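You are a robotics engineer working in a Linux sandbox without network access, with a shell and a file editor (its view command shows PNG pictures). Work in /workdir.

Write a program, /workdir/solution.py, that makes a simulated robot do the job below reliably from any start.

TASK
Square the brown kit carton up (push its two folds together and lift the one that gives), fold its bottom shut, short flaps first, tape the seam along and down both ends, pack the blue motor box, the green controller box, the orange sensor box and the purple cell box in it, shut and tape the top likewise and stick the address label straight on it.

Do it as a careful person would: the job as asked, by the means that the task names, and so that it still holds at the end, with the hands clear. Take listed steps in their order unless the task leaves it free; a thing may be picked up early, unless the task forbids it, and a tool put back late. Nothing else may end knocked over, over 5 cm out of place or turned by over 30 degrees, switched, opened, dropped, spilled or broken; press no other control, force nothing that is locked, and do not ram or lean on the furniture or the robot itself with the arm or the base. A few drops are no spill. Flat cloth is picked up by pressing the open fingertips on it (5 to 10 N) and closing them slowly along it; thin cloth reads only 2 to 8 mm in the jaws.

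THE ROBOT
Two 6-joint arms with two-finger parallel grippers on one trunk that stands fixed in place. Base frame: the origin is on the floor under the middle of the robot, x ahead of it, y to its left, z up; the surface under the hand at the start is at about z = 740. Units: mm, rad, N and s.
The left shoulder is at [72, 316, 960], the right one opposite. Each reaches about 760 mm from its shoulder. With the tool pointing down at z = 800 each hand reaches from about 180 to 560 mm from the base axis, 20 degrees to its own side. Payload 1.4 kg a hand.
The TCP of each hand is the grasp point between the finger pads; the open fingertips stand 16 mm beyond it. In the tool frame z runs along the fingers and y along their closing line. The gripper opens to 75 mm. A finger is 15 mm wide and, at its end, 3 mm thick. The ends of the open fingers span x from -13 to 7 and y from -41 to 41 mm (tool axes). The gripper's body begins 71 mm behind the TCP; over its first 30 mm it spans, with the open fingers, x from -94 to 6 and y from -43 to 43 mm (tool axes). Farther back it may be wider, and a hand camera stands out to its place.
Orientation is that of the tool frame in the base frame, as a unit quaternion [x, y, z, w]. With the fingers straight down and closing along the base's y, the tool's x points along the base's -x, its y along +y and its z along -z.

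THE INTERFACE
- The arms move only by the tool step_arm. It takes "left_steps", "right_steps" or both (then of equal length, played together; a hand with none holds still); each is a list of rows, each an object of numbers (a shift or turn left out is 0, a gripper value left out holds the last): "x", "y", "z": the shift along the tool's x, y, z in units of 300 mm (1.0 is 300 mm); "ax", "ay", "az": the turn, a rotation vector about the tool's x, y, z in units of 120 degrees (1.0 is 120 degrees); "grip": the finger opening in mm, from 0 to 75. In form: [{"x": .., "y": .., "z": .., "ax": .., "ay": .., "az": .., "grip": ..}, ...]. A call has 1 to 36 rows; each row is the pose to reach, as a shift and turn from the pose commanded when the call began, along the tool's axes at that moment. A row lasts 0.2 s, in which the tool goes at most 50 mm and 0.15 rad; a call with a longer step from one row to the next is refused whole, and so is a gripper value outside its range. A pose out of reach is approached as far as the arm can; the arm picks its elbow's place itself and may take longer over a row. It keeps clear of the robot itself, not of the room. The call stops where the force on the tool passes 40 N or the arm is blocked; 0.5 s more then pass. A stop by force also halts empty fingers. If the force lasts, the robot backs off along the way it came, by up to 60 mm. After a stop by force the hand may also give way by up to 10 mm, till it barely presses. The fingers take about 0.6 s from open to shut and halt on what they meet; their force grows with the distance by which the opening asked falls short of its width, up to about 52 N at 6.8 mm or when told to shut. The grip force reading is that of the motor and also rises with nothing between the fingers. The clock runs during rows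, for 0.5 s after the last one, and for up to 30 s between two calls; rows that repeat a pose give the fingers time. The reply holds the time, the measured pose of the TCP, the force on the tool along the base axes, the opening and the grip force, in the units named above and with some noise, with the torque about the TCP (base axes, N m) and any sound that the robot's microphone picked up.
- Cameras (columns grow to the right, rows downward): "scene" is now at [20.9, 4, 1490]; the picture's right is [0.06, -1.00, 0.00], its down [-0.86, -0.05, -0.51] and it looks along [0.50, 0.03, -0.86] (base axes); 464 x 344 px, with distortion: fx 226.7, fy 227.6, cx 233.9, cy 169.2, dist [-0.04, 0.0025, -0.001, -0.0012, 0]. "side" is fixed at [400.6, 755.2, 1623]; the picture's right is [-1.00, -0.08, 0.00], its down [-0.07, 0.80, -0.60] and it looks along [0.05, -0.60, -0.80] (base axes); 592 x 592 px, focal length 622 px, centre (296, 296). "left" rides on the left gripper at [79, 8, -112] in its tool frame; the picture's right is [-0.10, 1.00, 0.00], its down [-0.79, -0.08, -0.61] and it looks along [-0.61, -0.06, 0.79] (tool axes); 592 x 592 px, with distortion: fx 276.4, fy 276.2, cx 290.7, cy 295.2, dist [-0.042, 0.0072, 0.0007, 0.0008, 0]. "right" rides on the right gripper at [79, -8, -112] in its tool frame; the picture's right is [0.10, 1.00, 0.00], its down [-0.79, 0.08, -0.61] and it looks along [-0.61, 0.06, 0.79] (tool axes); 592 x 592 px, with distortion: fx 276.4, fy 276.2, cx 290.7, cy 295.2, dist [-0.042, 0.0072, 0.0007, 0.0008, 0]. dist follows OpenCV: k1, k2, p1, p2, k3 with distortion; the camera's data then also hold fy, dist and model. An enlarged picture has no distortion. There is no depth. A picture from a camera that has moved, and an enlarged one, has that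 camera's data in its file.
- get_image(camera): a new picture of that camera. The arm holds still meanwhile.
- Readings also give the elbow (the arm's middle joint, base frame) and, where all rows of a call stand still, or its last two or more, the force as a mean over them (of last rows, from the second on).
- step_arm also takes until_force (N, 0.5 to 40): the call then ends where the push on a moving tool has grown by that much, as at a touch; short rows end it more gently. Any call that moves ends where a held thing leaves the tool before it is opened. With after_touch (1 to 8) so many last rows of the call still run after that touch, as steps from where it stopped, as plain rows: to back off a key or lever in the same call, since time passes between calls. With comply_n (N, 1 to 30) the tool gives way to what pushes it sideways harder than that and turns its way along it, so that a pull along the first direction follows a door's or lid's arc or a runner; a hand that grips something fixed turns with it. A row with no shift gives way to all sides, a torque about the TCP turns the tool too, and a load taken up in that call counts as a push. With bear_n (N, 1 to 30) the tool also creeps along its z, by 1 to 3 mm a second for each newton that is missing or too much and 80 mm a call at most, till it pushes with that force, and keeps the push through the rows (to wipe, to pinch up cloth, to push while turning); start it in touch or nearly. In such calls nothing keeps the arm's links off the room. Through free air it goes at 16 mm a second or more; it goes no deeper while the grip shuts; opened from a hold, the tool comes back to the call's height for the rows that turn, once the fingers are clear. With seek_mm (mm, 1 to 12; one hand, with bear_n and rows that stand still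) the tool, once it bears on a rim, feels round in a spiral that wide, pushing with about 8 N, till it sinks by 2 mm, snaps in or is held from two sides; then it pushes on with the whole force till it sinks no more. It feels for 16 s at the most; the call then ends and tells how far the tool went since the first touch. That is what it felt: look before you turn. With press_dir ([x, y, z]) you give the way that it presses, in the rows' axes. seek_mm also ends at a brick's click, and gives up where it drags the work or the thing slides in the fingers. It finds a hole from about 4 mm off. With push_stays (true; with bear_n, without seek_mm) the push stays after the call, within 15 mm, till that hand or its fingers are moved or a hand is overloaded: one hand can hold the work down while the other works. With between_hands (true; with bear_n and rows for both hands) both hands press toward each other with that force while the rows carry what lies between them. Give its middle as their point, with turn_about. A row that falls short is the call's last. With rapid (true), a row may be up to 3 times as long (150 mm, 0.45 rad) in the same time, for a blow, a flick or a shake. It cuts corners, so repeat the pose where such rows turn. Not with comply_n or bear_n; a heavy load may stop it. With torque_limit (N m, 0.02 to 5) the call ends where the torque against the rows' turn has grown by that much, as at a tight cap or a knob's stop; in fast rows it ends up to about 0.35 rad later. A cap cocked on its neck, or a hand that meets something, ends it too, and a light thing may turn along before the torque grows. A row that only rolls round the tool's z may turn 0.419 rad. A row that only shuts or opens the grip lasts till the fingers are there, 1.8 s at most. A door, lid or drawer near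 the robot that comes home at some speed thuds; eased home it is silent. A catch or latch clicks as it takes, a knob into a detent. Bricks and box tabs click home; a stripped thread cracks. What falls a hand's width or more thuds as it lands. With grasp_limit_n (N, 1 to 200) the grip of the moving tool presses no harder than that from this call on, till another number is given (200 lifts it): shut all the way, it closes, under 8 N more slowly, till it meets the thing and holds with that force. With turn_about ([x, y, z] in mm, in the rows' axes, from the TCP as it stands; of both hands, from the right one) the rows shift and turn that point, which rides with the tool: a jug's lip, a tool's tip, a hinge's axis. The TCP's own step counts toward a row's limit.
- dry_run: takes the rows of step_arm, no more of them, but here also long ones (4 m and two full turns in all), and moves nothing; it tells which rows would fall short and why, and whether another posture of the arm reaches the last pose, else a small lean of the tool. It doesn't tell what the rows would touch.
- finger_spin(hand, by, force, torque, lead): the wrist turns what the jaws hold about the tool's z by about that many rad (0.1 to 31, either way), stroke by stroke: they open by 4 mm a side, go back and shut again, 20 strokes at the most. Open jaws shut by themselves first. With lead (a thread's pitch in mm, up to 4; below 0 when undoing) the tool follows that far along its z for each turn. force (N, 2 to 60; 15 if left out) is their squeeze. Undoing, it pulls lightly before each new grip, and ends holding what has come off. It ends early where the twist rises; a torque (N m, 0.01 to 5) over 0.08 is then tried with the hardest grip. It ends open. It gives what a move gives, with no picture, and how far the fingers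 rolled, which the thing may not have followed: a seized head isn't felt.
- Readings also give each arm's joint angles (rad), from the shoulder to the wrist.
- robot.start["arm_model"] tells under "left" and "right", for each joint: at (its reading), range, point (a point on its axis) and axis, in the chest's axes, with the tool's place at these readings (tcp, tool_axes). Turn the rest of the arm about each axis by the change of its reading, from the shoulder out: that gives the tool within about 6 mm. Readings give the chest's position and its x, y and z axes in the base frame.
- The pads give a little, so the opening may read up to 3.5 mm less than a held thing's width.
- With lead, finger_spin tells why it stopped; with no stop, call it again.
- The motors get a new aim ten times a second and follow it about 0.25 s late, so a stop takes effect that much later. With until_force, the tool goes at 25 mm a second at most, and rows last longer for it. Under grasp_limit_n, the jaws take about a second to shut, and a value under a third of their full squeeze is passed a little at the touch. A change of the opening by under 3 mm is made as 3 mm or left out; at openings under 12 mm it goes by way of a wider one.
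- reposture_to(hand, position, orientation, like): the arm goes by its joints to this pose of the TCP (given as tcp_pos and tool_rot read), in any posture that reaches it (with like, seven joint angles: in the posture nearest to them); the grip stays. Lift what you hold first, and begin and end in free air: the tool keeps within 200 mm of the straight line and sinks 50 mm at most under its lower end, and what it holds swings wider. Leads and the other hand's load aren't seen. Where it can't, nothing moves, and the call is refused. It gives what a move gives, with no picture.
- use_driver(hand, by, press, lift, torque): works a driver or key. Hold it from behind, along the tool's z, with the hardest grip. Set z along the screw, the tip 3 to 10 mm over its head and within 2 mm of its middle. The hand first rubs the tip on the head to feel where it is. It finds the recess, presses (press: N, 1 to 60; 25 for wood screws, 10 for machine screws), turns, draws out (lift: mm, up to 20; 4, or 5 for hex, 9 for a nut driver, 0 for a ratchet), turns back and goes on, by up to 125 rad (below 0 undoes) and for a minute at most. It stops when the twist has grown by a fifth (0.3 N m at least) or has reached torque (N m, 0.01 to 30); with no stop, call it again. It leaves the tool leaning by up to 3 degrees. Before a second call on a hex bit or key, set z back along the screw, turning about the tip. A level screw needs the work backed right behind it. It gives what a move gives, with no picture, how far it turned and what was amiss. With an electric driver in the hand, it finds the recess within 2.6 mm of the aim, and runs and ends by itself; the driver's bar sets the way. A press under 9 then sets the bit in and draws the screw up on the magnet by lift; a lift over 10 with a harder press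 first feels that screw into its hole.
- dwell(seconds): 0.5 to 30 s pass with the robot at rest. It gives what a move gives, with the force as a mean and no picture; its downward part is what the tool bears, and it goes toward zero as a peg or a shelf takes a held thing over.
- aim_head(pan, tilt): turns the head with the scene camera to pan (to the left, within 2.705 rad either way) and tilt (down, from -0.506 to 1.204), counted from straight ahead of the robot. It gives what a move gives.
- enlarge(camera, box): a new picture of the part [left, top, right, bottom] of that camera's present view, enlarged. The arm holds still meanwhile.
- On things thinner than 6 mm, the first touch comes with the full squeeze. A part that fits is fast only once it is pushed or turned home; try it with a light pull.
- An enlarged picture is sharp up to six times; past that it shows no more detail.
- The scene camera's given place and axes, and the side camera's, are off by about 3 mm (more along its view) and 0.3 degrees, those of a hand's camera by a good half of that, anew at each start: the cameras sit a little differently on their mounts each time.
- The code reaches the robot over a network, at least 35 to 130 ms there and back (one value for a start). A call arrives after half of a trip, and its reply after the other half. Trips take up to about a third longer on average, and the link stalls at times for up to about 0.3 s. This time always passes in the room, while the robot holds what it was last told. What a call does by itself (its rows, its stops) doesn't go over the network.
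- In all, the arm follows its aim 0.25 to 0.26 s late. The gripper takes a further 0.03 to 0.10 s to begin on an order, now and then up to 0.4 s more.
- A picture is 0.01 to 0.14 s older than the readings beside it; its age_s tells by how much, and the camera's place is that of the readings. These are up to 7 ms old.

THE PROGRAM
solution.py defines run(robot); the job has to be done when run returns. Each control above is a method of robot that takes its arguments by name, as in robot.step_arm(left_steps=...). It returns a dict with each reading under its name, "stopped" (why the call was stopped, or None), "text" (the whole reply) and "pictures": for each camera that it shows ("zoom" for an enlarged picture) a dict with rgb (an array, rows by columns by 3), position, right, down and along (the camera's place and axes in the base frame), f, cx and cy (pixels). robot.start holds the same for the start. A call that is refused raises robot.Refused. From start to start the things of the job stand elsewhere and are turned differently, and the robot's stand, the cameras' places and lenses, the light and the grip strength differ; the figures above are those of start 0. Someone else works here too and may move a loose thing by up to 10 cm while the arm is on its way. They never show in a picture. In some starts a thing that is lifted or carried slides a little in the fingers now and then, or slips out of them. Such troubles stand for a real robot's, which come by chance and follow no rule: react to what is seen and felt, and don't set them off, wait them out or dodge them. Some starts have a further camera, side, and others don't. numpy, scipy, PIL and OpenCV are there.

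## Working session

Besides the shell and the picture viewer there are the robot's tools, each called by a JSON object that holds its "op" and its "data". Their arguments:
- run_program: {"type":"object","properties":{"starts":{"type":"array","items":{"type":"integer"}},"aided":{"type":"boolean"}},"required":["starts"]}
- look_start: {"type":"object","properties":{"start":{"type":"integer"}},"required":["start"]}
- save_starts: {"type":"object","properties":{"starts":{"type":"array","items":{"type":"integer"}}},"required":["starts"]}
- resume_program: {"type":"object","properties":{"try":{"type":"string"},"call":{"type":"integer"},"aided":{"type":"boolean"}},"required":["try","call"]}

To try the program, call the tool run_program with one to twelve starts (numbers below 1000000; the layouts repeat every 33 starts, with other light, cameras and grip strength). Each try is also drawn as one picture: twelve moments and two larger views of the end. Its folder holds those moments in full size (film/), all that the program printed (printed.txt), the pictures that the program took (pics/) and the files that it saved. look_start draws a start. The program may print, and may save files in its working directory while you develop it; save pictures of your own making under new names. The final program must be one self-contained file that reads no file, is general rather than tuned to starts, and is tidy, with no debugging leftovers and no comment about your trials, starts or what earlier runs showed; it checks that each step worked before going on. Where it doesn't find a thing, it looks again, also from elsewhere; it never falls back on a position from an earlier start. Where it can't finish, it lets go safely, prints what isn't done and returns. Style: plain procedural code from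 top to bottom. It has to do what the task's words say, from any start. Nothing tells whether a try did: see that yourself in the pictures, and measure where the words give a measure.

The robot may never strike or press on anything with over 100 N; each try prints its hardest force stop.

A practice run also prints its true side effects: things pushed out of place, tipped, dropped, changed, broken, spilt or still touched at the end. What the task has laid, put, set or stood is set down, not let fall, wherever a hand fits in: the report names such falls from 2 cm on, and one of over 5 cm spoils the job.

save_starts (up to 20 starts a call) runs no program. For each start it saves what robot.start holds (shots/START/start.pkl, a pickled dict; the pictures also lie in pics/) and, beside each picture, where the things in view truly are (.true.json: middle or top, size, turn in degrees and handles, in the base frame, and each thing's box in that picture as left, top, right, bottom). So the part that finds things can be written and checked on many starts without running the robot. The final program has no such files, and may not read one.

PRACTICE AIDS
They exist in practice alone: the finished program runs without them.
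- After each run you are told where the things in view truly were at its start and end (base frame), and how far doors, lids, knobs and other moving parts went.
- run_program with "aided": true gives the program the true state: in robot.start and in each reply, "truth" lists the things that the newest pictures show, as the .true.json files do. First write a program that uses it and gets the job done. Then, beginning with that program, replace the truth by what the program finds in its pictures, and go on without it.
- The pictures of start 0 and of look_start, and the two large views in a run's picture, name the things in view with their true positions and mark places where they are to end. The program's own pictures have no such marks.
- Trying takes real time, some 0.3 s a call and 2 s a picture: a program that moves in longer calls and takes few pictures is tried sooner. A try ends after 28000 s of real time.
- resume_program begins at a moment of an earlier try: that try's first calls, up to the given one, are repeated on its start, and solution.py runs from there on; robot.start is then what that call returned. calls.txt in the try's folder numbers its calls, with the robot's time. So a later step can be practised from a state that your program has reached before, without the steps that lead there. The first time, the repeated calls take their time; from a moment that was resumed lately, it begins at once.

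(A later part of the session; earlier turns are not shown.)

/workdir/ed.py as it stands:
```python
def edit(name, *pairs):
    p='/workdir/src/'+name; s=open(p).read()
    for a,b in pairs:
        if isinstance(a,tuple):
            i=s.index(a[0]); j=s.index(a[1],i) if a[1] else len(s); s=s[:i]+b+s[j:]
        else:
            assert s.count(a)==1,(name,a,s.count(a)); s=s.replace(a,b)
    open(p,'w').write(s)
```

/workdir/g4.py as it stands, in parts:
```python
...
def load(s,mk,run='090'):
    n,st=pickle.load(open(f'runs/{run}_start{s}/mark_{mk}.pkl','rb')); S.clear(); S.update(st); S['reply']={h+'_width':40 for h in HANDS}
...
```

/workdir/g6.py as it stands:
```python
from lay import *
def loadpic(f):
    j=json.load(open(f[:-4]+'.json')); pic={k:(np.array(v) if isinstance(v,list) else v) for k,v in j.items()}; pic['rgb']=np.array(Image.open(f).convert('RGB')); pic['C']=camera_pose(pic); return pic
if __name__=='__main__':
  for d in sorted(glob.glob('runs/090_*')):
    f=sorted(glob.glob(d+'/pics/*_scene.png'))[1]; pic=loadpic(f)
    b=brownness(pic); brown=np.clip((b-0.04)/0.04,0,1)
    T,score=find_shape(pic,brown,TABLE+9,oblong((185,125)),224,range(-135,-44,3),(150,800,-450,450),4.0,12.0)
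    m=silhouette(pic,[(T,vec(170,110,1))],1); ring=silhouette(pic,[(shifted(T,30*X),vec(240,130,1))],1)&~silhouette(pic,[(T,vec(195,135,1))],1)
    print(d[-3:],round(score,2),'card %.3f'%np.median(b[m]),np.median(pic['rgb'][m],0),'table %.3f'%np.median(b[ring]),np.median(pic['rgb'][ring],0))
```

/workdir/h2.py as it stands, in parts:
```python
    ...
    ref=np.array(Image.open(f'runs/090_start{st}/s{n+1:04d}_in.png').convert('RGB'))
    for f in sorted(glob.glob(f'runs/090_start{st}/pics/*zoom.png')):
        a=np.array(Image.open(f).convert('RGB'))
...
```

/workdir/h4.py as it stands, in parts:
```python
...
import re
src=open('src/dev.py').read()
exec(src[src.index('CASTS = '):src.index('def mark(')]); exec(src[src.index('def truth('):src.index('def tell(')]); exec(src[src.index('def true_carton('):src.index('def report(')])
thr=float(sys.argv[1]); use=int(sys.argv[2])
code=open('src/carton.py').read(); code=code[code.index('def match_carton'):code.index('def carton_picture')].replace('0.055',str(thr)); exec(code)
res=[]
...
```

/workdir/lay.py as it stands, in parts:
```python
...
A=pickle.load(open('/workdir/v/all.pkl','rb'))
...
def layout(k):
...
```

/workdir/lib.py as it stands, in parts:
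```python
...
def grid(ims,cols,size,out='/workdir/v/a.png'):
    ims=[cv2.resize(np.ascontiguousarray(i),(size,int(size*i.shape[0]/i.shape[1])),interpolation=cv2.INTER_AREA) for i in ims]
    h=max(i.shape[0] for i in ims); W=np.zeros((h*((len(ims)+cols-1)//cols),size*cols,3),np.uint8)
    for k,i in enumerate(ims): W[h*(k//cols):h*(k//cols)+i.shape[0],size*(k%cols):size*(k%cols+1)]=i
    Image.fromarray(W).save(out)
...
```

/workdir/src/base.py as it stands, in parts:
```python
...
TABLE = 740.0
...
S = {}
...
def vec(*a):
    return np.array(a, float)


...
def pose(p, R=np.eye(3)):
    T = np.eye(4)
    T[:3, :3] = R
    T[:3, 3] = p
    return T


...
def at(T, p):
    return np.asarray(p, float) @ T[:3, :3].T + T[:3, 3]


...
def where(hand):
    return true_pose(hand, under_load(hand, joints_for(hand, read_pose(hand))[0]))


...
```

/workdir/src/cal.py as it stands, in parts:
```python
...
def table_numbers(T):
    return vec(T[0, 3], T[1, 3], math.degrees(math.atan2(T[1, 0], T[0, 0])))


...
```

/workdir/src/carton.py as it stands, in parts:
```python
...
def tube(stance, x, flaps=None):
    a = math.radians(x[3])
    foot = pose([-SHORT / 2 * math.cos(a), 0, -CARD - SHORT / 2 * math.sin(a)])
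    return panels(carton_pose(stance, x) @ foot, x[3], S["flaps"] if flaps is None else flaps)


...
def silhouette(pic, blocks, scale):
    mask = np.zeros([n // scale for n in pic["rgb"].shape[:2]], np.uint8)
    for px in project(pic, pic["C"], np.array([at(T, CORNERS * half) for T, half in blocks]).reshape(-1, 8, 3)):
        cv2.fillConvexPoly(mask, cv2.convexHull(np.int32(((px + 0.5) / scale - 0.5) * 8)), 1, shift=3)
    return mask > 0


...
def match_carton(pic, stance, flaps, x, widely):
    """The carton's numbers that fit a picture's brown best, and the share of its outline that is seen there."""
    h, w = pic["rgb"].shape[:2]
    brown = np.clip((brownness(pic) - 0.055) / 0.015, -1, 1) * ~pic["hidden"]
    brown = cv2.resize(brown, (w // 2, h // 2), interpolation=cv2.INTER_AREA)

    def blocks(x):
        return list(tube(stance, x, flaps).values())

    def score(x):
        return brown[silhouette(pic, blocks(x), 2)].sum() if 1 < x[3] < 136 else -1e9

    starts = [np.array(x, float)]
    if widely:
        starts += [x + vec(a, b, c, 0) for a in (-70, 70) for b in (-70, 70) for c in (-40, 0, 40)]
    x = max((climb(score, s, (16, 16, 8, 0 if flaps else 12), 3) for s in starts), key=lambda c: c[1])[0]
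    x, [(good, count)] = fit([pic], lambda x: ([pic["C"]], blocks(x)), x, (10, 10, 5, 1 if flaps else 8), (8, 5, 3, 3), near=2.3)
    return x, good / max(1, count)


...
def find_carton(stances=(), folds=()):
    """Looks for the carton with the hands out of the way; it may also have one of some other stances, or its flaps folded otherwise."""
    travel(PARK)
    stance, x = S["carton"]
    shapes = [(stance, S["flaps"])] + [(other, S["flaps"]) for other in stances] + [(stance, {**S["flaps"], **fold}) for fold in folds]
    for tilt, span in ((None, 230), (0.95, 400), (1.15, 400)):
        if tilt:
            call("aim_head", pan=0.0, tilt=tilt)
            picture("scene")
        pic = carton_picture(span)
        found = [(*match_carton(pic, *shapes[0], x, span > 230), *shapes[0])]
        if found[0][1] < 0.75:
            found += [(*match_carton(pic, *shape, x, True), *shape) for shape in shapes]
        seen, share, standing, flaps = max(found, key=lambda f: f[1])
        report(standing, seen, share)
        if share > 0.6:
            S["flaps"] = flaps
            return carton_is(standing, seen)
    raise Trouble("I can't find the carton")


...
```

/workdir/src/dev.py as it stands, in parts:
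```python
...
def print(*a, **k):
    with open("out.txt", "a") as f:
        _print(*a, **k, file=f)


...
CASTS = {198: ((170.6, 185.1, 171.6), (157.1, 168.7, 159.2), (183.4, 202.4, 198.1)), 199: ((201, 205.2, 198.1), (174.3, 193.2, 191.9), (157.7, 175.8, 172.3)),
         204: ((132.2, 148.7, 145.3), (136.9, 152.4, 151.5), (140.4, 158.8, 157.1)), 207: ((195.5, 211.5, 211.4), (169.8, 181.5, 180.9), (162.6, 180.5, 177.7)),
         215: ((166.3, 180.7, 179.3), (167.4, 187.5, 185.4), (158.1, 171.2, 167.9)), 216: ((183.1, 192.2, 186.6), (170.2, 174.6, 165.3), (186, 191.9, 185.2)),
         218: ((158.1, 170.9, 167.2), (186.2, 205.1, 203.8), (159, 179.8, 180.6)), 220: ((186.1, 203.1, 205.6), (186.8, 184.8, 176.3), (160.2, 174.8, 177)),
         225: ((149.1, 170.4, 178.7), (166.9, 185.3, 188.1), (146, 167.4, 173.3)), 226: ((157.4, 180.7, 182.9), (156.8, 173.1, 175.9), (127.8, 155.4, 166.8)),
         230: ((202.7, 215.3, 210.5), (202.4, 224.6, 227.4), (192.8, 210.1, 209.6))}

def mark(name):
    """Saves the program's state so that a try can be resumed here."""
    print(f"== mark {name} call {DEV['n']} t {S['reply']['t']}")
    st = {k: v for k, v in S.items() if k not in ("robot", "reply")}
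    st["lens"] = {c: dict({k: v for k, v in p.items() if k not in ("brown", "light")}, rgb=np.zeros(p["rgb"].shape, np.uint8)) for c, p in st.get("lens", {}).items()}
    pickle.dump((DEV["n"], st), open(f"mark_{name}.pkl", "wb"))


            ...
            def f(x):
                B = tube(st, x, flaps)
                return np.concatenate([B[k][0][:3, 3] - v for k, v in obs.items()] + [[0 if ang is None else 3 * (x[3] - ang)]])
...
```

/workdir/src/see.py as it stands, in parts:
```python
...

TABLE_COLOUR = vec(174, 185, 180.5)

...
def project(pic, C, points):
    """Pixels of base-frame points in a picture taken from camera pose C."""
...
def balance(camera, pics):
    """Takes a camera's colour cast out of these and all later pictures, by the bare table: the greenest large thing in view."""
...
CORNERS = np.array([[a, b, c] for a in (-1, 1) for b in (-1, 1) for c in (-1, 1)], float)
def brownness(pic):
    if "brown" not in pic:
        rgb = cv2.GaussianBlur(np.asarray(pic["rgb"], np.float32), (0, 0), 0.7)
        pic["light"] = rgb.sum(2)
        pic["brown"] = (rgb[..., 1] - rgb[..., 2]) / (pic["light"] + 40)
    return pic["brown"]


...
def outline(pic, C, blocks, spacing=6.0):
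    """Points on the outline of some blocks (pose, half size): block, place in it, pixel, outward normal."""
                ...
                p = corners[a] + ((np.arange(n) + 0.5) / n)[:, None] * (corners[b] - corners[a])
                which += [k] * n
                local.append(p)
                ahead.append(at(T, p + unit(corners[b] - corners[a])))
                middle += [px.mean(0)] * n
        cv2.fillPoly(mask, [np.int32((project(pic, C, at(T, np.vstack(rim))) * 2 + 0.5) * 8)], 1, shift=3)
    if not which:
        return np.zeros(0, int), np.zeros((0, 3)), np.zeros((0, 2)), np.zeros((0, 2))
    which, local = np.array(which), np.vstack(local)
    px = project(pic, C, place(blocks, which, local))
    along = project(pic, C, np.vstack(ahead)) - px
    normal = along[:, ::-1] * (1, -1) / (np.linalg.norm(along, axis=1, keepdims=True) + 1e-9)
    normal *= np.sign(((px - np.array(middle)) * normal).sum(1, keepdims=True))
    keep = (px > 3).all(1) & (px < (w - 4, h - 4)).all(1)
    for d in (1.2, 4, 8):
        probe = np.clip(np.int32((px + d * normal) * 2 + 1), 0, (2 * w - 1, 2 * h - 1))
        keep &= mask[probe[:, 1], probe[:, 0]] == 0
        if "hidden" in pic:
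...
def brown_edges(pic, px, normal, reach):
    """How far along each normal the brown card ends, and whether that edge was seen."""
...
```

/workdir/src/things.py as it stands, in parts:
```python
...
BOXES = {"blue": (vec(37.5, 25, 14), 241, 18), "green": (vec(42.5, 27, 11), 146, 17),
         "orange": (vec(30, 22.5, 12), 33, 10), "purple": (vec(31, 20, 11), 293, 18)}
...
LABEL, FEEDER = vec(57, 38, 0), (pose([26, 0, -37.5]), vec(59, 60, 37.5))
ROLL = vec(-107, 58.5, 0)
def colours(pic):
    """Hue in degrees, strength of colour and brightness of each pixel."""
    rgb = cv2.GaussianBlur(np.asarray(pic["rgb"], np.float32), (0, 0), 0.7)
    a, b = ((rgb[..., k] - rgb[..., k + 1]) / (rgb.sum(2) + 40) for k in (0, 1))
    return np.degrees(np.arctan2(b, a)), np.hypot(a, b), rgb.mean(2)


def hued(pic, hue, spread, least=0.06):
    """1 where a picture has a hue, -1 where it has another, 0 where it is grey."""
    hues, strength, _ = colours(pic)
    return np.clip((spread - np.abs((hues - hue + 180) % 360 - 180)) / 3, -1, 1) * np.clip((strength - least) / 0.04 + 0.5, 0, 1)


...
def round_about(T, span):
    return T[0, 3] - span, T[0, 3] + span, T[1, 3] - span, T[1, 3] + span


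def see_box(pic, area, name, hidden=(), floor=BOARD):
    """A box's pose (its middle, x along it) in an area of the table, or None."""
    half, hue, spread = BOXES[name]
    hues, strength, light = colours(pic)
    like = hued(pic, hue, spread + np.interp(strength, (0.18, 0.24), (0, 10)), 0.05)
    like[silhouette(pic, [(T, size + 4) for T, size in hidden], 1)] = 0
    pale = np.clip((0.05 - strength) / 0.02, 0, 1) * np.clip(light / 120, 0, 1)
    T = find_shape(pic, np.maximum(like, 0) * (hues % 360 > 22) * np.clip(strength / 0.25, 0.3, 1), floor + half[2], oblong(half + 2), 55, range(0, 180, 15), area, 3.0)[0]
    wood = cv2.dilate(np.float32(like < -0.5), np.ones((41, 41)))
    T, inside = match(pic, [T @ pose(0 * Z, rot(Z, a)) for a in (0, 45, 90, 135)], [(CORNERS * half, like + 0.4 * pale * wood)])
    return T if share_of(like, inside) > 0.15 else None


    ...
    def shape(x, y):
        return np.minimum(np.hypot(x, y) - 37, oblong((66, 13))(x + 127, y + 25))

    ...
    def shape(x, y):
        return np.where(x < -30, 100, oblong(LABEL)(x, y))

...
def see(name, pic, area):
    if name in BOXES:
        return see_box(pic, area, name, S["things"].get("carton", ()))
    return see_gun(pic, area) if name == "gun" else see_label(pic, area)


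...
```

```bash
cd /workdir; cat > h5.py <<'E'
from g6 import *
src=open('src/dev.py').read()
exec(src[src.index('CASTS = '):src.index('def mark(')])
ims=[]
for a in sys.argv[1:]:
    run,st,n=a.split(':'); st=int(st); n=int(n)
    (pic,stance,x,flaps),S2,tru=pickle.load(open(f'runs/{run}_start{st}/n{n:04d}_carton.pkl','rb')); S.update(S2)
    pic={k:v for k,v in pic.items() if k not in('brown','light')}
    if 'gain' not in S2: pic['rgb']=np.float32(pic['rgb']*TABLE_COLOUR/vec(*CASTS[st][0]))
    y,share=match_carton(pic,stance,flaps,x,False); print(x,y,share)
    im=np.uint8(np.clip(pic['rgb'],0,255)); b=np.clip((brownness(pic)-0.047)/0.015,-1,1)*~pic['hidden']; b=np.uint8(127+120*b)[...,None].repeat(3,2)
    w,l,px,nn=outline(pic,pic['C'],list(tube(stance,y,flaps).values())); sh,seen=brown_edges(pic,px,nn,3)
    for p,s,ok in zip(px,sh,seen):
        for i in (im,b): cv2.circle(i,(int(p[0]),int(p[1])),1,(0,255,0) if ok and abs(s)<2.3 else (255,0,0),-1)
    ims+=[im,b]
grid(ims,4,440)
E
python3 h5.py 090:220:83 090:220:86 090:204:85 090:199:128 090:198:192 090:207:91
```

```text
[450.    0.  -90.   90.9] [412.  -16.2 -89.3  86.4] 0.6097560975609756
[450.    0.  -90.   90.9] [413.1 -19.7 -89.1  89. ] 0.6935483870967742
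[421.7  40.2 -96.4  90. ] [424.2  50.5 -95.6  91.4] 0.8045112781954887
[430.    0.  -22.   91.9] [432.6  -6.9 -21.1  90.2] 0.6488095238095238
[420.   0.   0.  90.] [420.6   4.3  -2.1  89.5] 0.7076923076923077
[471.7 -36.5 -86.4  90. ] [489.8  31.2 -70.8 156.5] 0.29577464788732394
```

View /workdir/v/a.png

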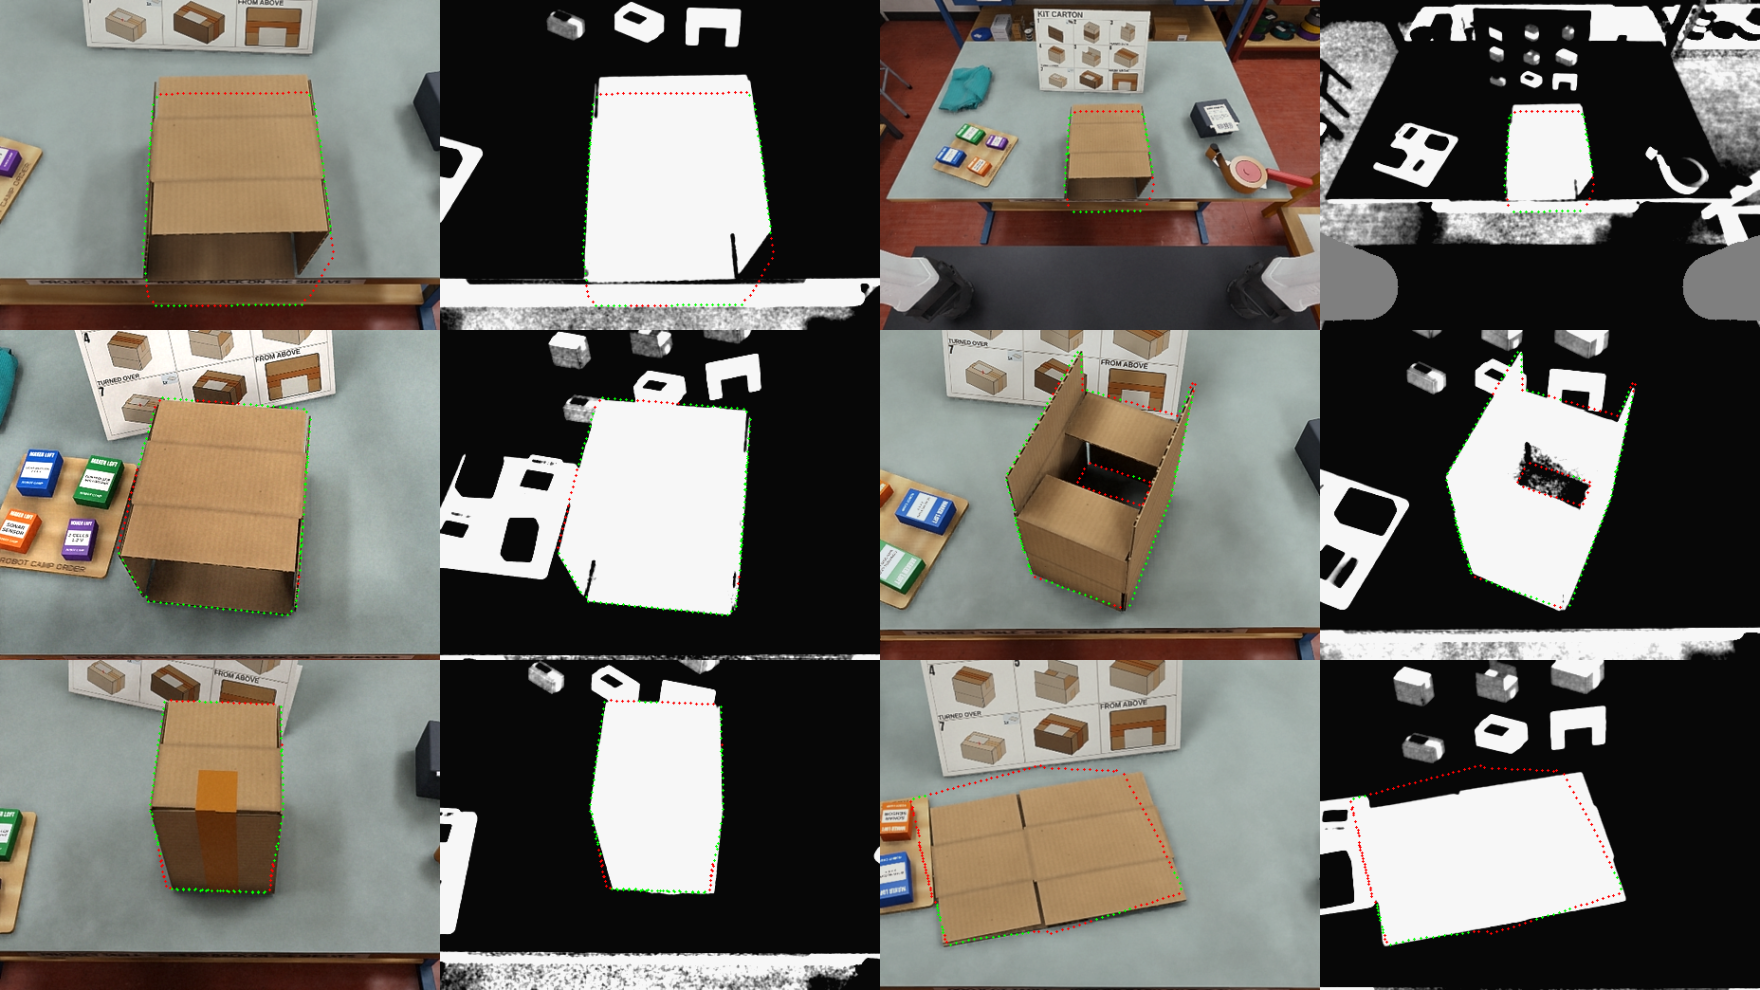

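```bash
cd /workdir; cat > e_bg.py <<'E'
from ed import edit
edit('carton.py',
('''    brown = np.clip((brownness(pic) - 0.055) / 0.015, -1, 1) * ~pic["hidden"]
''','''    floor = pose([S["edge"] - 145, 0, TABLE]), vec(150, 700, 0)
    wood = silhouette(pic, [floor] + [(T, half + (15, 15, 0)) for T, half in S["things"]["board"] + S["things"]["easel"]], 1)
    brown = np.clip((brownness(pic) - 0.05) / 0.015, -1, np.where(wood, 0.15, 1)) * ~pic["hidden"]
'''),
('''max(found, key=lambda f: f[1])''','''max(found, key=lambda f: f[1] - 0.002 * abs(f[0][2] - x[2]))'''))
edit('see.py',
('''    which, local = np.array(which), np.vstack(local)
''','''    cv2.drawContours(mask, cv2.findContours(mask, cv2.RETR_EXTERNAL, cv2.CHAIN_APPROX_SIMPLE)[0], -1, 1, -1)
    which, local = np.array(which), np.vstack(local)
'''))
E
python3 e_bg.py; python3 h4.py 0.05 1 | cut -c1-200
```

```text
204 208 on end [416.7   6.6  -3.7  89.5] 0.7 was ('416.8   6.5  -3.6  89.4', '0.69') None
230 118 bottom up [419.4  24.6 -86.6  89.4] 0.69 was ('419.4  24.6 -86.6  89.4', '0.69') None
lying 67 [79.7 84.1 97.2] [[4.553498161365383, 1.1768931994448337, 0.2742165620877799, 0.7174250558519636], [5.1142506195853175, 1.6640724846938089, 0.43567133506482497, 0.894946746901732]]
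bottom up 21 [69.1 71.9 79.3] [[0.007337486023402562, 0.7281536367025048, 0.20998354714956236, 0.2189694798774866], [0.007337486023402562, 0.7281536367025048, 0.20998354714956236, 0.2189694798774866]]
on end 3 [69.7 69.8 70.5] 0
upright 29 [79.4 87.2 96.8] 0
```

```bash
cd /workdir; for f in f1 f2 f3 f4 f5 e1 e2 e3 g1 g2 g3; do echo "--- $f"; head -c 700 $f.py; done; ls runs | cut -d_ -f1 | uniq -c | awk '$1>3'
```

```text
--- f1
from lay import *
import time
blank(); S['edge']=175
near=vec(420,0)
def best(x):
    b=-1000
    for dx,dy,share,spot in itertools.product((0,-20,25,50),(0,-25,25),(0.3,0.8),[(-32,10),(-32,30)]):
        goal=near+(dx,dy); b=max(b,plan_turn('lying',x,goal,share*bearing(goal),spot)[0]-0.04*math.hypot(dx,dy))
    return b
t=time.time()
for yaw in (-90,-70,-110):
    print('yaw',yaw)
    for cx in (320,360,400,440,480,520):
        print(cx,[round(best(vec(cx,cy,yaw,90))) for cy in (-130,-90,-50,0,50,90,130,170)],round(time.time()-t))
--- f2
from lay import *
import time
t=time.time(); R={}
for k in range(33):
    T=layout(k); S['things']['carton']=list(panels(T,2).values())
    H=S['places']['gun']; G=gun_rest(); e=gun_way(H,G)[0]; it_is('gun',G); R[k]=G
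    out=[]
    for cy in (-40,-20,0,20,40,60,80):
        out.append(round(max(squaring_ease(vec(cx,cy-75,-90,2)) for cx in (445,420))))
    print(k,'edge',S['edge'],'label',table_numbers(S['places']['label']),'roll',table_numbers(G@pose(ROLL)),'way',round(e),out,round(time.time()-t),flush=True)
pickle.dump(R,open('v/rests.pkl','wb'))
--- f3
from lay import *
ims=[]
for k in (0,1,4,6,8,9,11,16,19,22,24,27):
    T=layout(k); S['things']['carton']=list(panels(T,2).values())
    G=gun_rest(); ims.append(plan([('rest',gun_blocks(G))],text=str(k)))
grid(ims,3,640)
--- f4
from lay import *
ims=[]
for k in range(33):
    d=pickle.load(open(f'shots/{k}/start.pkl','rb')); p=dict(d['pictures']['scene']); p['C']=camera_pose(p)
    v=plan_view(p,p['rgb'],TABLE,(100,800,-900,0),3.0)[::-1,::-1].astype(np.uint8).copy()
    for y in (-400,-600,-800): cv2.line(v,(int(-y/3),225),(int(-y/3),233),(255,255,0),1)
    cv2.putText(v,str(k),(3,14),0,0.5,(255,255,0),1); ims.append(v)
grid(ims,6,300)
--- f5
from lay import *
ims=[]
for k in (11,27,8,9):
    T=layout(k); carton_is("lying", [*table_numbers(T @ pose([SHORT / 2, 0, 0])), 2])
    G=gun_rest(); e,way=gun_way(S['places']['gun'],G); hold=carry_hold(way)[1]
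    print(k,e,[round(gun_ease([g],hold)) for g in way],[round(120*reach_margin('right',[g@hold])) for g in way], 'red tape gun' in A[k])
    ims.append(plan([('rest',gun_blocks(g)) for g in way[2::2]],text=str(k)))
grid(ims,2,900)
--- e1
from lay import *
for k in range(33):
    layout(k); L=S['places']['label']; G=S['places']['gun']
    print(k,table_numbers(L),'gun roll',at(G,ROLL)[:2],'edge',S['edge'],'d',round(np.linalg.norm(at(L,[-57,0,0])[:2]-(60,-300))))
--- e2
from lay import *
def pinch(alpha,pitch,cam):
    return tip_pose(vec(-43,-np.clip(alpha/45,-1,1)*20,0),rot(Y,pitch)@rot(Z,alpha)@tool_axes(X,cam*Y))
AL=(-40,-20,0,15,30,45,60)
res={}
for k in range(33):
    layout(k); L=S['places']['label']
    for a,p,c in itertools.product(AL,(15,25,35,45,55),(1,-1)):
        T=L@pinch(a,p,c); back=shifted(T,-30*L[:3,0]); out=shifted(T,L[:3,:3]@vec(-40,0,90))
        m=120*reach_margin('right',[T,back,out])
        S['things']['label']=[(L@FEEDER[0],FEEDER[1])]
        res[k,a,p,c]=min(m,room('right',[T,back,out],24,['label']), 12+room('right',[T],24))
for c in (1,-1):
    print('feeder cam',c)
    for p in (15,25,35,45,55):
        print(p,[int(sum(res[k--- e3
from lay import *
import json,glob
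f=sorted(glob.glob('runs/087_start45/pics/*zoom*.json'))
def ray(j,px,scale):
    c=json.load(open(j)); u,v=np.array(px)*scale
    d=np.array(c['along'])+np.array(c['right'])*(u-c['cx'])/c['f']+np.array(c['down'])*(v-c['cy'])/c['f']
    return np.array(c['position']),d
for px in ((190,137),(281,247),(118,176),(210,303)):
    o,d=ray(f[-2],px,592/400)
    for y in (-412,-488):
        print(px,y,o+d*(y-o[1])/d[1])
o,d=ray(f[-1],(78,149),464/400); print(o+d*(-412-o[1])/d[1])
--- g1
import json,glob,numpy as np
np.set_printoptions(precision=1,suppress=True,linewidth=170)
for f in sorted(glob.glob('runs/090_*/rec.jsonl')):
    rows=[json.loads(l) for l in open(f)]
    out=[]
    for r in rows:
        for h in ('left','right'):
            A=np.array(r[h]['aim']);T=np.array(r[h]['T']);F=np.array(r[h]['F'])
            lag=np.linalg.norm(A[:3,3]-T[:3,3])
            out.append((lag-5*np.linalg.norm(F),r['n'],h[0],lag,np.linalg.norm(F)))
    out.sort(reverse=True)
    print(f[5:17],[(round(a),n,h,round(l),round(F,1)) for a,n,h,l,F in out[:6]])
--- g2
from lay import *
import json,glob,pickle
for s,mk in ((198,'long-1'),(198,'long1'),(199,'long-1'),(204,'long-1'),(204,'long1'),(218,'long-1'),(218,'long1'),(225,'long-1'),(230,'long-1')):
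    n,st=pickle.load(open(f'runs/090_start{s}/mark_{mk}.pkl','rb'))
    S.update(st)
    rows=[json.loads(l) for l in open(f'runs/090_start{s}/rec.jsonl')]
    prev=None;k=0
    for r in rows:
        if r['n']<n+7: prev=r; continue
        A=np.array(r['left']['aim']);T=np.array(r['left']['T']);F=np.array(r['left']['F'])
        if r['stop']:
            T=np.array(prev['left']['T']);A=pressing('left',T,-24*Z,EDGE)
        lag=np.linalg.norm(A[:3,3]-T[:3,3])
        if lag>140 or r['stop']:
            q=--- g3
from lay import *
blank()
def lim(hand,T):
    q,m=motor_joints(hand,T); d=np.concatenate([q-LOW,HIGH-q]); k=d.argmin(); return m,('-' if k<6 else '+')+str(k%6+1)
for name,z,xs in (('start',740+78+20,(360,400,440,480)),('start up',740+78+20+25,(360,400,440,480)),('end',740+159,(330,370,410,450,490)),('end up',740+205,(330,370,410,450,490))):
  for x in xs:
    out=[]
    for y in (0,-50,50):
        ok=[];why={}
        for dip in range(0,130,3):
            T=pressing('left',squeeze_pose(vec(x,y+113,z),-Y,dip),-14*Y,HEEL); T0=squeeze_pose(vec(x,y+113+30,z),-Y,dip)
            m=min(lim('left',T),lim('left',T0))
            why[dip]=m[1]
            if m[0]>0.05: ok.append(dip)
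        out.a      4 008
      6 038
     12 073
     12 090
```

```bash
cd /workdir; sed -i 's/TABLE_COLOUR = vec(174, 185, 180.5)/TABLE_COLOUR = vec(168, 185, 182)/' src/see.py; cat > h6.py <<'E'
from g6 import *
import time
part=int(sys.argv[1])
for d in sorted(glob.glob('runs/090_*')+glob.glob('runs/073_*'))[part::2]:
    st=int(d.split('start')[1]); layout(st%33); TR=dict(S['places']); L=A[st%33]
    sc=sorted(glob.glob(d+'/pics/*_scene.png')); whole=loadpic(sc[1]); S['gain']={'scene':np.ones(3)}; balance('scene',[whole]); g=S['gain']['scene']
    zs=[loadpic(f) for f in sorted(glob.glob(d+'/pics/*zoom.png'))[:16]]; zs=[z for z in zs if abs(z['position'][1])<60 and z['position'][2]>1400]
    out=[]
    for name,T in TR.items():
        if name=='gun' and 'red tape gun' not in L: continue
        mid=T@pose(ROLL-(35,0,0)) if name=='gun' else T
        def off(z):
            p=project(z,z['C'],mid[:3,3]); return np.linalg.norm(p/z['rgb'].shape[1::-1]-0.5)+100/z['f']
        z=min(zs,key=off)
        if off(z)>0.45: continue
        r=[]
        for gain in (1,g):
            p=dict(z,rgb=np.float32(z['rgb']*gain),hidden=np.zeros(z['rgb'].shape[:2],bool)); s=see(name,p,round_about(mid,170))
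            if s is None: r.append(None); continue
            e=table_numbers(s)-table_numbers(T); e[2]=(e[2]+90)%180-90; r.append(e.round().astype(int).tolist())
        out.append((name[:3],r[1] if r[0] and r[1] and np.abs(np.subtract(*r)).max()<2 else r))
        if name=='label':
            m=silhouette(z,[(T,LABEL*0.8)],1); c=z['rgb'][m]*g; out.append(np.median(c[c.sum(1)>np.percentile(c.sum(1),70)],0).round().tolist())
    print(st,out,flush=True)
E
(python3 h6.py 0 > v/o1.txt 2>&1 &  python3 h6.py 1 > v/o2.txt 2>&1; wait); cat v/o1.txt v/o2.txt | cut -c1-260
```

```text
101 [('lab', [-4, -3, -1]), [258.0, 266.0, 265.0], ('gun', [-2, 2, 1]), ('blu', [-1, -5, 1]), ('gre', [-2, -5, 1]), ('ora', [-3, -6, 0]), ('pur', [-3, -4, 3])]
104 [('lab', [None, None]), [239.0, 248.0, 247.0], ('blu', [0, -5, -1]), ('gre', [1, -6, 0]), ('ora', [-1, -5, -1]), ('pur', [[1, -6, 4], [0, -7, 2]])]
109 [('lab', [-3, -5, 1]), [245.0, 258.0, 269.0], ('blu', [[-2, -4, 2], [-2, -4, 0]]), ('gre', [[-1, -4, -2], [-1, -4, 0]]), ('ora', [-3, -5, 0]), ('pur', [-1, -4, 7])]
117 [('lab', [5, 4, 1]), [206.0, 217.0, 218.0], ('blu', [-4, 5, 0]), ('gre', [-5, 6, 2]), ('ora', [-4, 5, 0]), ('pur', [-3, 7, -2])]
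125 [('lab', [1, -1, 1]), [262.0, 277.0, 284.0], ('blu', [2, 4, -1]), ('gre', [-1, 1, 3]), ('ora', [-1, 1, 0]), ('pur', [-1, 1, 2])]
127 [('lab', [8, 2, 0]), [279.0, 279.0, 269.0], ('gun', [9, 9, 2]), ('blu', [[4, -1, 1], [5, 1, 1]]), ('gre', [[5, 1, -1], [6, 3, -1]]), ('ora', [3, -1, 0]), ('pur', [5, 1, -1])]
198 [('lab', [-8, 1, 0]), [230.0, 241.0, 248.0], ('blu', [-1, -1, 0]), ('gre', [-2, -2, 1]), ('ora', [-3, -2, -1]), ('pur', [-3, -1, 2])]
204 [('lab', [9, -5, 0]), [286.0, 291.0, 292.0], ('gun', [11, 2, 2]), ('blu', [7, -3, 0]), ('gre', [8, -4, 0]), ('ora', [5, -5, 0]), ('pur', [6, -4, 2])]
Traceback (most recent call last):
  File "/workdir/h6.py", line 14, in <module>
    z=min(zs,key=off)
ValueError: min() iterable argument is empty
102 [('lab', [-2, -1, 0]), [253.0, 268.0, 269.0], ('gun', [0, 0, 0]), ('blu', [1, -6, 0]), ('gre', [0, -6, -1]), ('ora', [0, -6, 0]), ('pur', [1, -6, -2])]
108 [('lab', [-1, -2, 0]), [214.0, 222.0, 220.0], ('blu', [0, -3, 0]), ('gre', [1, -3, 1]), ('ora', [-1, -3, 0]), ('pur', [2, -2, 3])]
110 [('blu', [[2, 1, -2], [1, 1, 0]]), ('gre', [2, 2, 0]), ('ora', [0, 0, -1]), ('pur', [[3, 1, -10], [2, -1, -5]])]
numpy/_core/fromnumeric.py:3860: RuntimeWarning: Mean of empty slice.
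  return _methods._mean(a, axis=axis, dtype=dtype,
numpy/_core/_methods.py:136: RuntimeWarning: invalid value encountered in divide
  ret = um.true_divide(
121 [('lab', [-1, 4, 0]), [nan, nan, nan], ('blu', [[7, 7, 0], [4, 3, 0]]), ('gre', [5, 5, -1]), ('ora', [[2, 1, -1], None]), ('pur', [4, 3, -3])]
126 [('lab', [-4, 2, 0]), [259.0, 254.0, 244.0], ('blu', [-2, 5, -1]), ('gre', [-2, 6, 0]), ('ora', [-2, 5, 0]), ('pur', [[0, 7, 1], [0, 5, 1]])]
131 [('lab', [-3, 2, 0]), [280.0, 289.0, 288.0], ('gun', [[-1, 2, 0], [-2, -3, -1]]), ('blu', [-1, -3, -1]), ('gre', [-1, -4, -2]), ('ora', [-2, -3, -1]), ('pur', [-1, -3, 3])]
199 [('lab', [1, 7, 0]), [213.0, 228.0, 230.0], ('gun', [[3, 9, 1], [3, 11, 2]]), ('blu', [-2, 2, 0]), ('gre', [-1, 2, -1]), ('ora', [-3, 3, 0]), ('pur', [-2, 3, -3])]
207 [('lab', [2, -1, 0]), [214.0, 223.0, 220.0], ('blu', [5, 5, 0]), ('gre', [6, 5, 1]), ('ora', [5, 3, 0]), ('pur', [8, 6, 3])]
215 [('lab', [-5, 7, 0]), [nan, nan, nan], ('blu', [-1, -2, 0]), ('gre', [-2, -2, -1]), ('ora', [-1, -4, 1]), ('pur', [0, -2, 2])]
218 [('lab', [4, -3, 0]), [271.0, 276.0, 278.0], ('blu', [1, -2, 0]), ('gre', [1, -2, 0]), ('ora', [1, -3, 0]), ('pur', [[1, -1, 3], [2, -2, 1]])]
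225 [('lab', [-3, 0, 0]), [268.0, 270.0, 260.0], ('blu', [-2, -1, -1]), ('gre', [-2, -1, 1]), ('ora', [-2, -1, 0]), ('pur', [[-1, -1, 0], [-1, -1, 2]])]
230 [('lab', [-5, 3, 1]), [211.0, 219.0, 220.0], ('gun', [[-4, 5, 1], [-3, 7, 1]]), ('blu', [-7, 2, 0]), ('gre', [-8, 2, 0]), ('ora', [[-8, 2, -1], None]), ('pur', [-7, 3, 0])]
```

```bash
cd /workdir; cat > h7.py <<'E'
from g6 import *
ims=[]
for d in sorted(glob.glob('runs/090_*')+glob.glob('runs/073_*')):
    st=int(d.split('start')[1]); layout(st%33); TR=dict(S['places']); L=A[st%33]
    sc=sorted(glob.glob(d+'/pics/*_scene.png')); whole=loadpic(sc[1]); S['gain']={'scene':np.ones(3)}; balance('scene',[whole]); g=S['gain']['scene']
    zs=[loadpic(f) for f in sorted(glob.glob(d+'/pics/*zoom.png'))[:16]]; zs=[z for z in zs if abs(z['position'][1])<60 and z['position'][2]>1400]
    if not zs: continue
    out=[]
    for name in BOXES:
        T=TR[name]
        def off(z):
            p=project(z,z['C'],T[:3,3]); return np.linalg.norm(p/z['rgb'].shape[1::-1]-0.5)+100/z['f']
        z=min(zs,key=off); p=dict(z,rgb=np.float32(z['rgb']*g)); h,s,l=colours(p)
        m=silhouette(p,[(T,BOXES[name][0]*(0.8,0.8,1))],1); m&=s>np.percentile(s[m],60)
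        out.append(f"{name[:3]} {np.percentile(h[m]%360,(15,50,85)).round()} {np.median(s[m]):.2f}")
        if name=='orange':
            m=silhouette(p,S['things']['board'],1)&~silhouette(p,[(TR[n],BOXES[n][0]+8) for n in BOXES],1)&(s>0.08)
            w=f"wood {np.percentile(h[m],(15,50,85)).round()} {np.median(s[m]):.2f}"
            if st in(121,230,199,110):
                like=hued(p,33,10+np.interp(s,(0.18,0.24),(0,10)),0.05); ims+=[np.uint8(np.clip(p['rgb'],0,255)),np.uint8(127+120*like)[...,None].repeat(3,2)]
    print(st,g*100,*out,w)
grid(ims,4,420)
E
python3 h7.py
```

```text
101 [109.2 108.8 108. ] blu [237. 238. 246.] 0.38 gre [145. 146. 146.] 0.53 ora [23. 33. 34.] 0.35 pur [294. 294. 296.] 0.29 wood [55. 58. 60.] 0.12
102 [115.7 117.5 116.9] blu [241. 243. 248.] 0.32 gre [140. 144. 145.] 0.33 ora [19. 26. 32.] 0.37 pur [295. 295. 300.] 0.32 wood [52. 56. 59.] 0.12
104 [ 99.1 103.3 105.6] blu [239. 244. 246.] 0.09 gre [143. 144. 145.] 0.35 ora [27. 30. 34.] 0.16 pur [294. 294. 296.] 0.23 wood [54. 56. 59.] 0.11
108 [93.9 91.5 88.9] blu [234. 235. 244.] 0.24 gre [146. 147. 147.] 0.26 ora [20. 45. 46.] 0.31 pur [295. 295. 302.] 0.27 wood [61. 67. 73.] 0.10
109 [103.2 110.8 119.4] blu [244. 247. 248.] 0.10 gre [140. 142. 142.] 0.34 ora [28. 30. 32.] 0.20 pur [294. 295. 298.] 0.24 wood [52. 56. 60.] 0.13
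110 [ 93.  100.7 109.9] blu [241. 246. 247.] 0.30 gre [136. 144. 144.] 0.43 ora [22. 24. 40.] 0.41 pur [296. 301. 306.] 0.28 wood [57. 61. 66.] 0.12
117 [ 99.2 102.  104.4] blu [236. 244. 246.] 0.28 gre [139. 146. 146.] 0.46 ora [22. 33. 41.] 0.30 pur [296. 296. 307.] 0.30 wood [60. 65. 71.] 0.11
121 [80.  82.4 80.7] blu [232. 241. 248.] 0.29 gre [139. 148. 148.] 0.44 ora [24. 26. 48.] 0.36 pur [295. 295. 300.] 0.27 wood [61. 67. 73.] 0.09
125 [115.4 113.6 113.9] blu [238. 245. 246.] 0.32 gre [141. 144. 145.] 0.37 ora [19. 21. 36.] 0.43 pur [295. 295. 304.] 0.29 wood [53. 57. 61.] 0.13
126 [102.3  99.6  95.5] blu [243. 245. 249.] 0.23 gre [141. 146. 146.] 0.38 ora [22. 25. 29.] 0.33 pur [293. 295. 298.] 0.28 wood [50. 54. 57.] 0.11
127 [114.5 110.  105.6] blu [237. 240. 247.] 0.35 gre [142. 147. 147.] 0.47 ora [23. 27. 30.] 0.35 pur [294. 294. 298.] 0.30 wood [51. 55. 58.] 0.12
131 [132.3 129.8 127.4] blu [245. 246. 248.] 0.31 gre [142. 144. 145.] 0.44 ora [23. 29. 31.] 0.29 pur [294. 295. 299.] 0.29 wood [50. 54. 58.] 0.12
198 [ 98.5  99.9 106. ] blu [237. 238. 244.] 0.34 gre [144. 145. 145.] 0.42 ora [21. 35. 38.] 0.34 pur [294. 295. 302.] 0.24 wood [55. 58. 62.] 0.12
199 [83.6 90.2 91.9] blu [236. 237. 244.] 0.27 gre [146. 148. 151.] 0.14 ora [22. 46. 48.] 0.30 pur [294. 295. 300.] 0.25 wood [59. 64. 71.] 0.10
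204 [127.1 124.4 125.3] blu [237. 238. 246.] 0.37 gre [145. 146. 147.] 0.49 ora [23. 26. 33.] 0.39 pur [292. 293. 295.] 0.27 wood [54. 56. 58.] 0.12
207 [85.9 87.5 86.1] blu [237. 239. 246.] 0.28 gre [139. 145. 146.] 0.34 ora [19. 23. 43.] 0.36 pur [295. 296. 305.] 0.26 wood [59. 64. 72.] 0.10
215 [101.1 102.4 101.5] blu [237. 238. 246.] 0.33 gre [142. 147. 147.] 0.34 ora [20. 32. 34.] 0.35 pur [292. 293. 298.] 0.23 wood [53. 56. 59.] 0.12
216 [91.7 96.3 97.5] blu [238. 243. 245.] 0.26 gre [137. 144. 145.] 0.42 ora [24. 43. 46.] 0.31 pur [297. 297. 307.] 0.30 wood [58. 66. 73.] 0.11
218 [106.2 108.3 108.8] blu [242. 243. 248.] 0.24 gre [139. 146. 146.] 0.40 ora [17. 26. 34.] 0.08 pur [293. 294. 307.] 0.25 wood [52. 56. 58.] 0.11
220 [90.3 91.1 88.5] blu [234. 235. 246.] 0.33 gre [146. 147. 147.] 0.47 ora [26. 41. 42.] 0.27 pur [295. 295. 299.] 0.29 wood [58. 63. 69.] 0.10
225 [112.6 108.6 101.9] blu [244. 245. 247.] 0.20 gre [142. 145. 146.] 0.40 ora [24. 29. 30.] 0.28 pur [294. 295. 298.] 0.31 wood [51. 55. 58.] 0.12
226 [106.7 102.4  99.5] blu [237. 238. 247.] 0.32 gre [144. 147. 147.] 0.44 ora [21. 28. 31.] 0.24 pur [294. 294. 302.] 0.25 wood [54. 56. 59.] 0.11
230 [82.9 85.9 86.5] blu [234. 239. 245.] 0.17 gre [140. 146. 147.] 0.37 ora [27. 45. 46.] 0.20 pur [294. 296. 302.] 0.26 wood [60. 66. 71.] 0.09
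```

View /workdir/v/a.png

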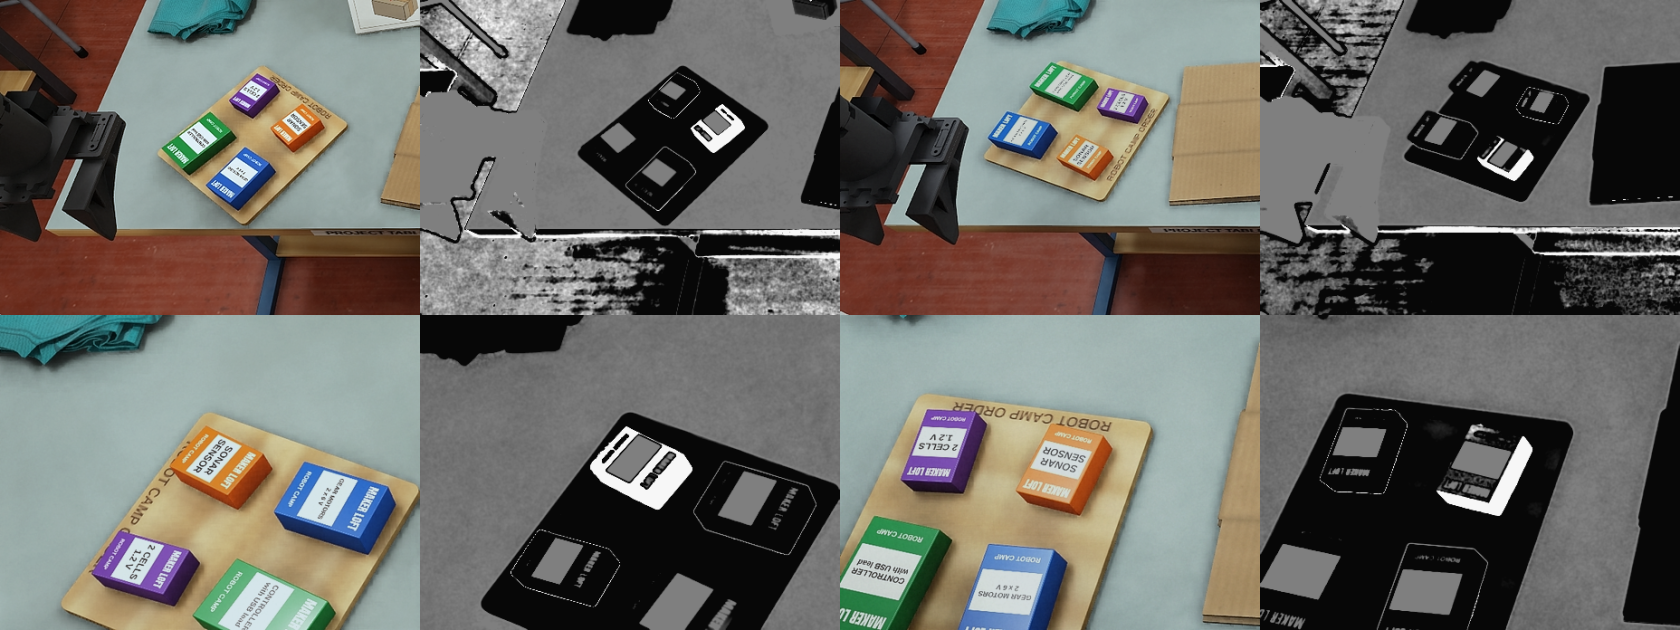

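```bash
cd /workdir; cat > e_or.py <<'E'
from ed import edit
edit('things.py',
('''    like = hued(pic, hue, spread + np.interp(strength, (0.18, 0.24), (0, 10)), 0.05)
''','''    if name == "orange":
        spread += 0.7 * (np.median(np.append(hues[(np.abs(hues - 62) < 16) & (np.abs(strength - 0.115) < 0.035) & (light > 90)], 55)) - 55)
    like = hued(pic, hue, spread + np.interp(strength, (0.16, 0.22), (0, 10)), 0.05)
'''))
E
python3 e_or.py; sed -i 's/    out=\[\]$/    out=[]\n    if not zs: continue/' h6.py; (python3 h6.py 0 > v/o1.txt 2>&1 &  python3 h6.py 1 > v/o2.txt 2>&1; wait); cat v/o1.txt v/o2.txt | grep -o "^[0-9]* \|('ora[^)]*)\|None" | tr '\n' ' '
cat > h8.py <<'E'
from g6 import *
import re
src=open('src/dev.py').read(); exec(src[src.index('CASTS = '):src.index('def mark(')])
for d in sorted(glob.glob('runs/090_*')):
    st=int(d.split('start')[1]); layout(st%33); TR=dict(S['places'])
    if st not in (198,204,218): continue
    for f in sorted(glob.glob(d+'/pics/*_left.png'))[6:]:
        z=loadpic(f)
        for name in BOXES:
            T=TR[name]
            if np.linalg.norm(z['position'][:2]-T[:2,3])<110 and z['position'][2]<960:
                r=[]
                for gain in (1,TABLE_COLOUR/vec(*CASTS[st][1])):
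                    s=see(name,dict(z,rgb=np.float32(z['rgb']*gain)),round_about(T,150)); r.append(s is not None and table_numbers(s))
                print(st,f[-12:],name,*r)
E
python3 h8.py
```

```text
101  ('ora', [-3, -6, 0]) 104  None None ('ora', [-1, -5, -1]) 109  ('ora', [-3, -5, 0]) 117  ('ora', [-4, 5, 0]) 125  ('ora', [-1, 1, 0]) 127  ('ora', [3, -1, 0]) 198  ('ora', [-3, -2, -1]) 204  ('ora', [5, -5, 0]) 216  ('ora', [-5, 2, -1]) 220  ('ora', [-4, -3, 1]) 226  ('ora', [-1, 2, 1]) 102  ('ora', [0, -6, 0]) 108  ('ora', [-1, -3, 0]) 110  ('ora', [0, 0, -1])     121  ('ora', [2, 1, -1]) 126  ('ora', [-3, 5, 0]) 131  ('ora', [-2, -4, -1]) 199  ('ora', [-3, 3, 0]) 207  ('ora', [5, 3, 0]) 215  ('ora', [-1, -4, 1]) 218  ('ora', [1, -3, 0]) 225  ('ora', [-2, -1, -1]) 230  ('ora', [-8, 2, -1]) 198 253_left.png blue [463.3 459.1   1.5] [463.1 458.9   1.5]
198 253_left.png orange [352.8 462.4 171.4] [352.8 462.4 171.4]
198 253_left.png purple [347.  362.    4.5] [346.6 362.4   4.5]
198 276_left.png green [461.4 357.6  -6. ] [461.4 357.6  -6. ]
198 276_left.png orange [358.3 463.  172.9] [358.3 463.  172.9]
198 276_left.png purple [ 352.   361.2 -176.3] [352.  361.2   3.4]
198 303_left.png orange [351.8 459.5 172.5] [351.8 459.5 172.1]
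198 327_left.png purple [352.8 358.8   2.2] [352.6 359.4   3. ]
204 270_left.png blue [532.8 370.3  -3.8] [532.8 370.3  -3.8]
204 270_left.png orange [420.9 383.1 167.2] [420.9 383.1 167.2]
204 270_left.png purple [406.8 288.8  -3. ] [406.8 288.8  -3. ]
204 295_left.png orange [419.3 374.4 169.9] [419.  374.3 169.5]
204 295_left.png purple [406.3 277.5  -0.8] [406.2 277.    0. ]
204 297_left.png orange [419.3 378.7 168.4] [419.3 378.7 168.4]
204 297_left.png purple [406.5 279.6  -1.9] [406.5 279.6  -1.9]
204 321_left.png orange [421.  384.  167.2] [421.  384.  167.2]
204 348_left.png purple [408.8 278.   -1.5] [408.8 278.1  -1.5]
218 263_left.png blue [288.5 325.8  98.2] [288.5 325.8  98.2]
218 289_left.png green [389.  333.8  91.1] [389.  333.8  91.1]
218 316_left.png orange [295.4 213.4 151.5] [296.  213.  -25.9]
218 340_left.png purple [404.2 226.2 100.5] [404.1 226.7 100.5]
```

```bash
cd /workdir; grep -n "SEEN orange\|pick orange" -A2 runs/090_start218/out.txt | cut -c1-200; cat > h9.py <<'E'
from g6 import *
src=open('src/dev.py').read(); exec(src[src.index('CASTS = '):src.index('def mark(')])
ims=[]
for st,f,name in ((218,'316','orange'),(204,'321','orange'),(198,'303','orange')):
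    layout(st%33); T=S['places'][name]; z=loadpic(f'runs/090_start{st}/pics/{f}_left.png'); p=dict(z,rgb=np.float32(z['rgb']*TABLE_COLOUR/vec(*CASTS[st][1])))
    s=see(name,p,round_about(T,150)); im=np.uint8(np.clip(p['rgb'],0,255))
    h,sg,l=colours(p); like=np.uint8(127+120*hued(p,33,10+np.interp(sg,(0.16,0.22),(0,10)),0.05))[...,None].repeat(3,2)
    for i in (im,like): cv2.polylines(i,[cv2.convexHull(np.int32(project(p,p['C'],at(s,CORNERS*BOXES[name][0]))))],True,(0,255,0),1)
    ims+=[im[100:450,120:470],like[100:450,120:470]]
layout(104%33); d='runs/073_start104'; T=S['places']['label']
zs=[loadpic(f) for f in sorted(glob.glob(d+'/pics/*zoom.png'))[:16]]
z=min(zs,key=lambda z:np.linalg.norm(project(z,z['C'],T[:3,3])/z['rgb'].shape[1::-1]-0.5)+100/z['f']); ims.append(z['rgb'])
grid(ims,4,420)
E
python3 h9.py
```

```text
6:[41] SEEN orange [298.7 217.6  90.4] ([298.0, 218.0, 760.0], 0.0, 0)
7-== mark surveyed call 42 t 41.1
8-gun to [ 370.1 -489.2   48. ] 10.398314646093361
--
168:pick orange 180 -8 0 7.189327403055472
169:[277] SEEN orange [293.7 216.6  78. ] ([298.0, 218.0, 760.0], 0.0, 0)
170-[279] at l tip [296.6 234.  755.2] off [0.3 0.1 1.8] roff [-0.1 -0.   0.2] F [ 0.1 -0.2  0. ] w 74.9 m 0.53 
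171-[280] gripped l tip [296.1 233.8 753.8] off [-0.2 -0.1  0.4] roff [ 0.  -0.1  0.1] F [ 0.9  0.2 -0.3] w 48.2 m 0.53 
```

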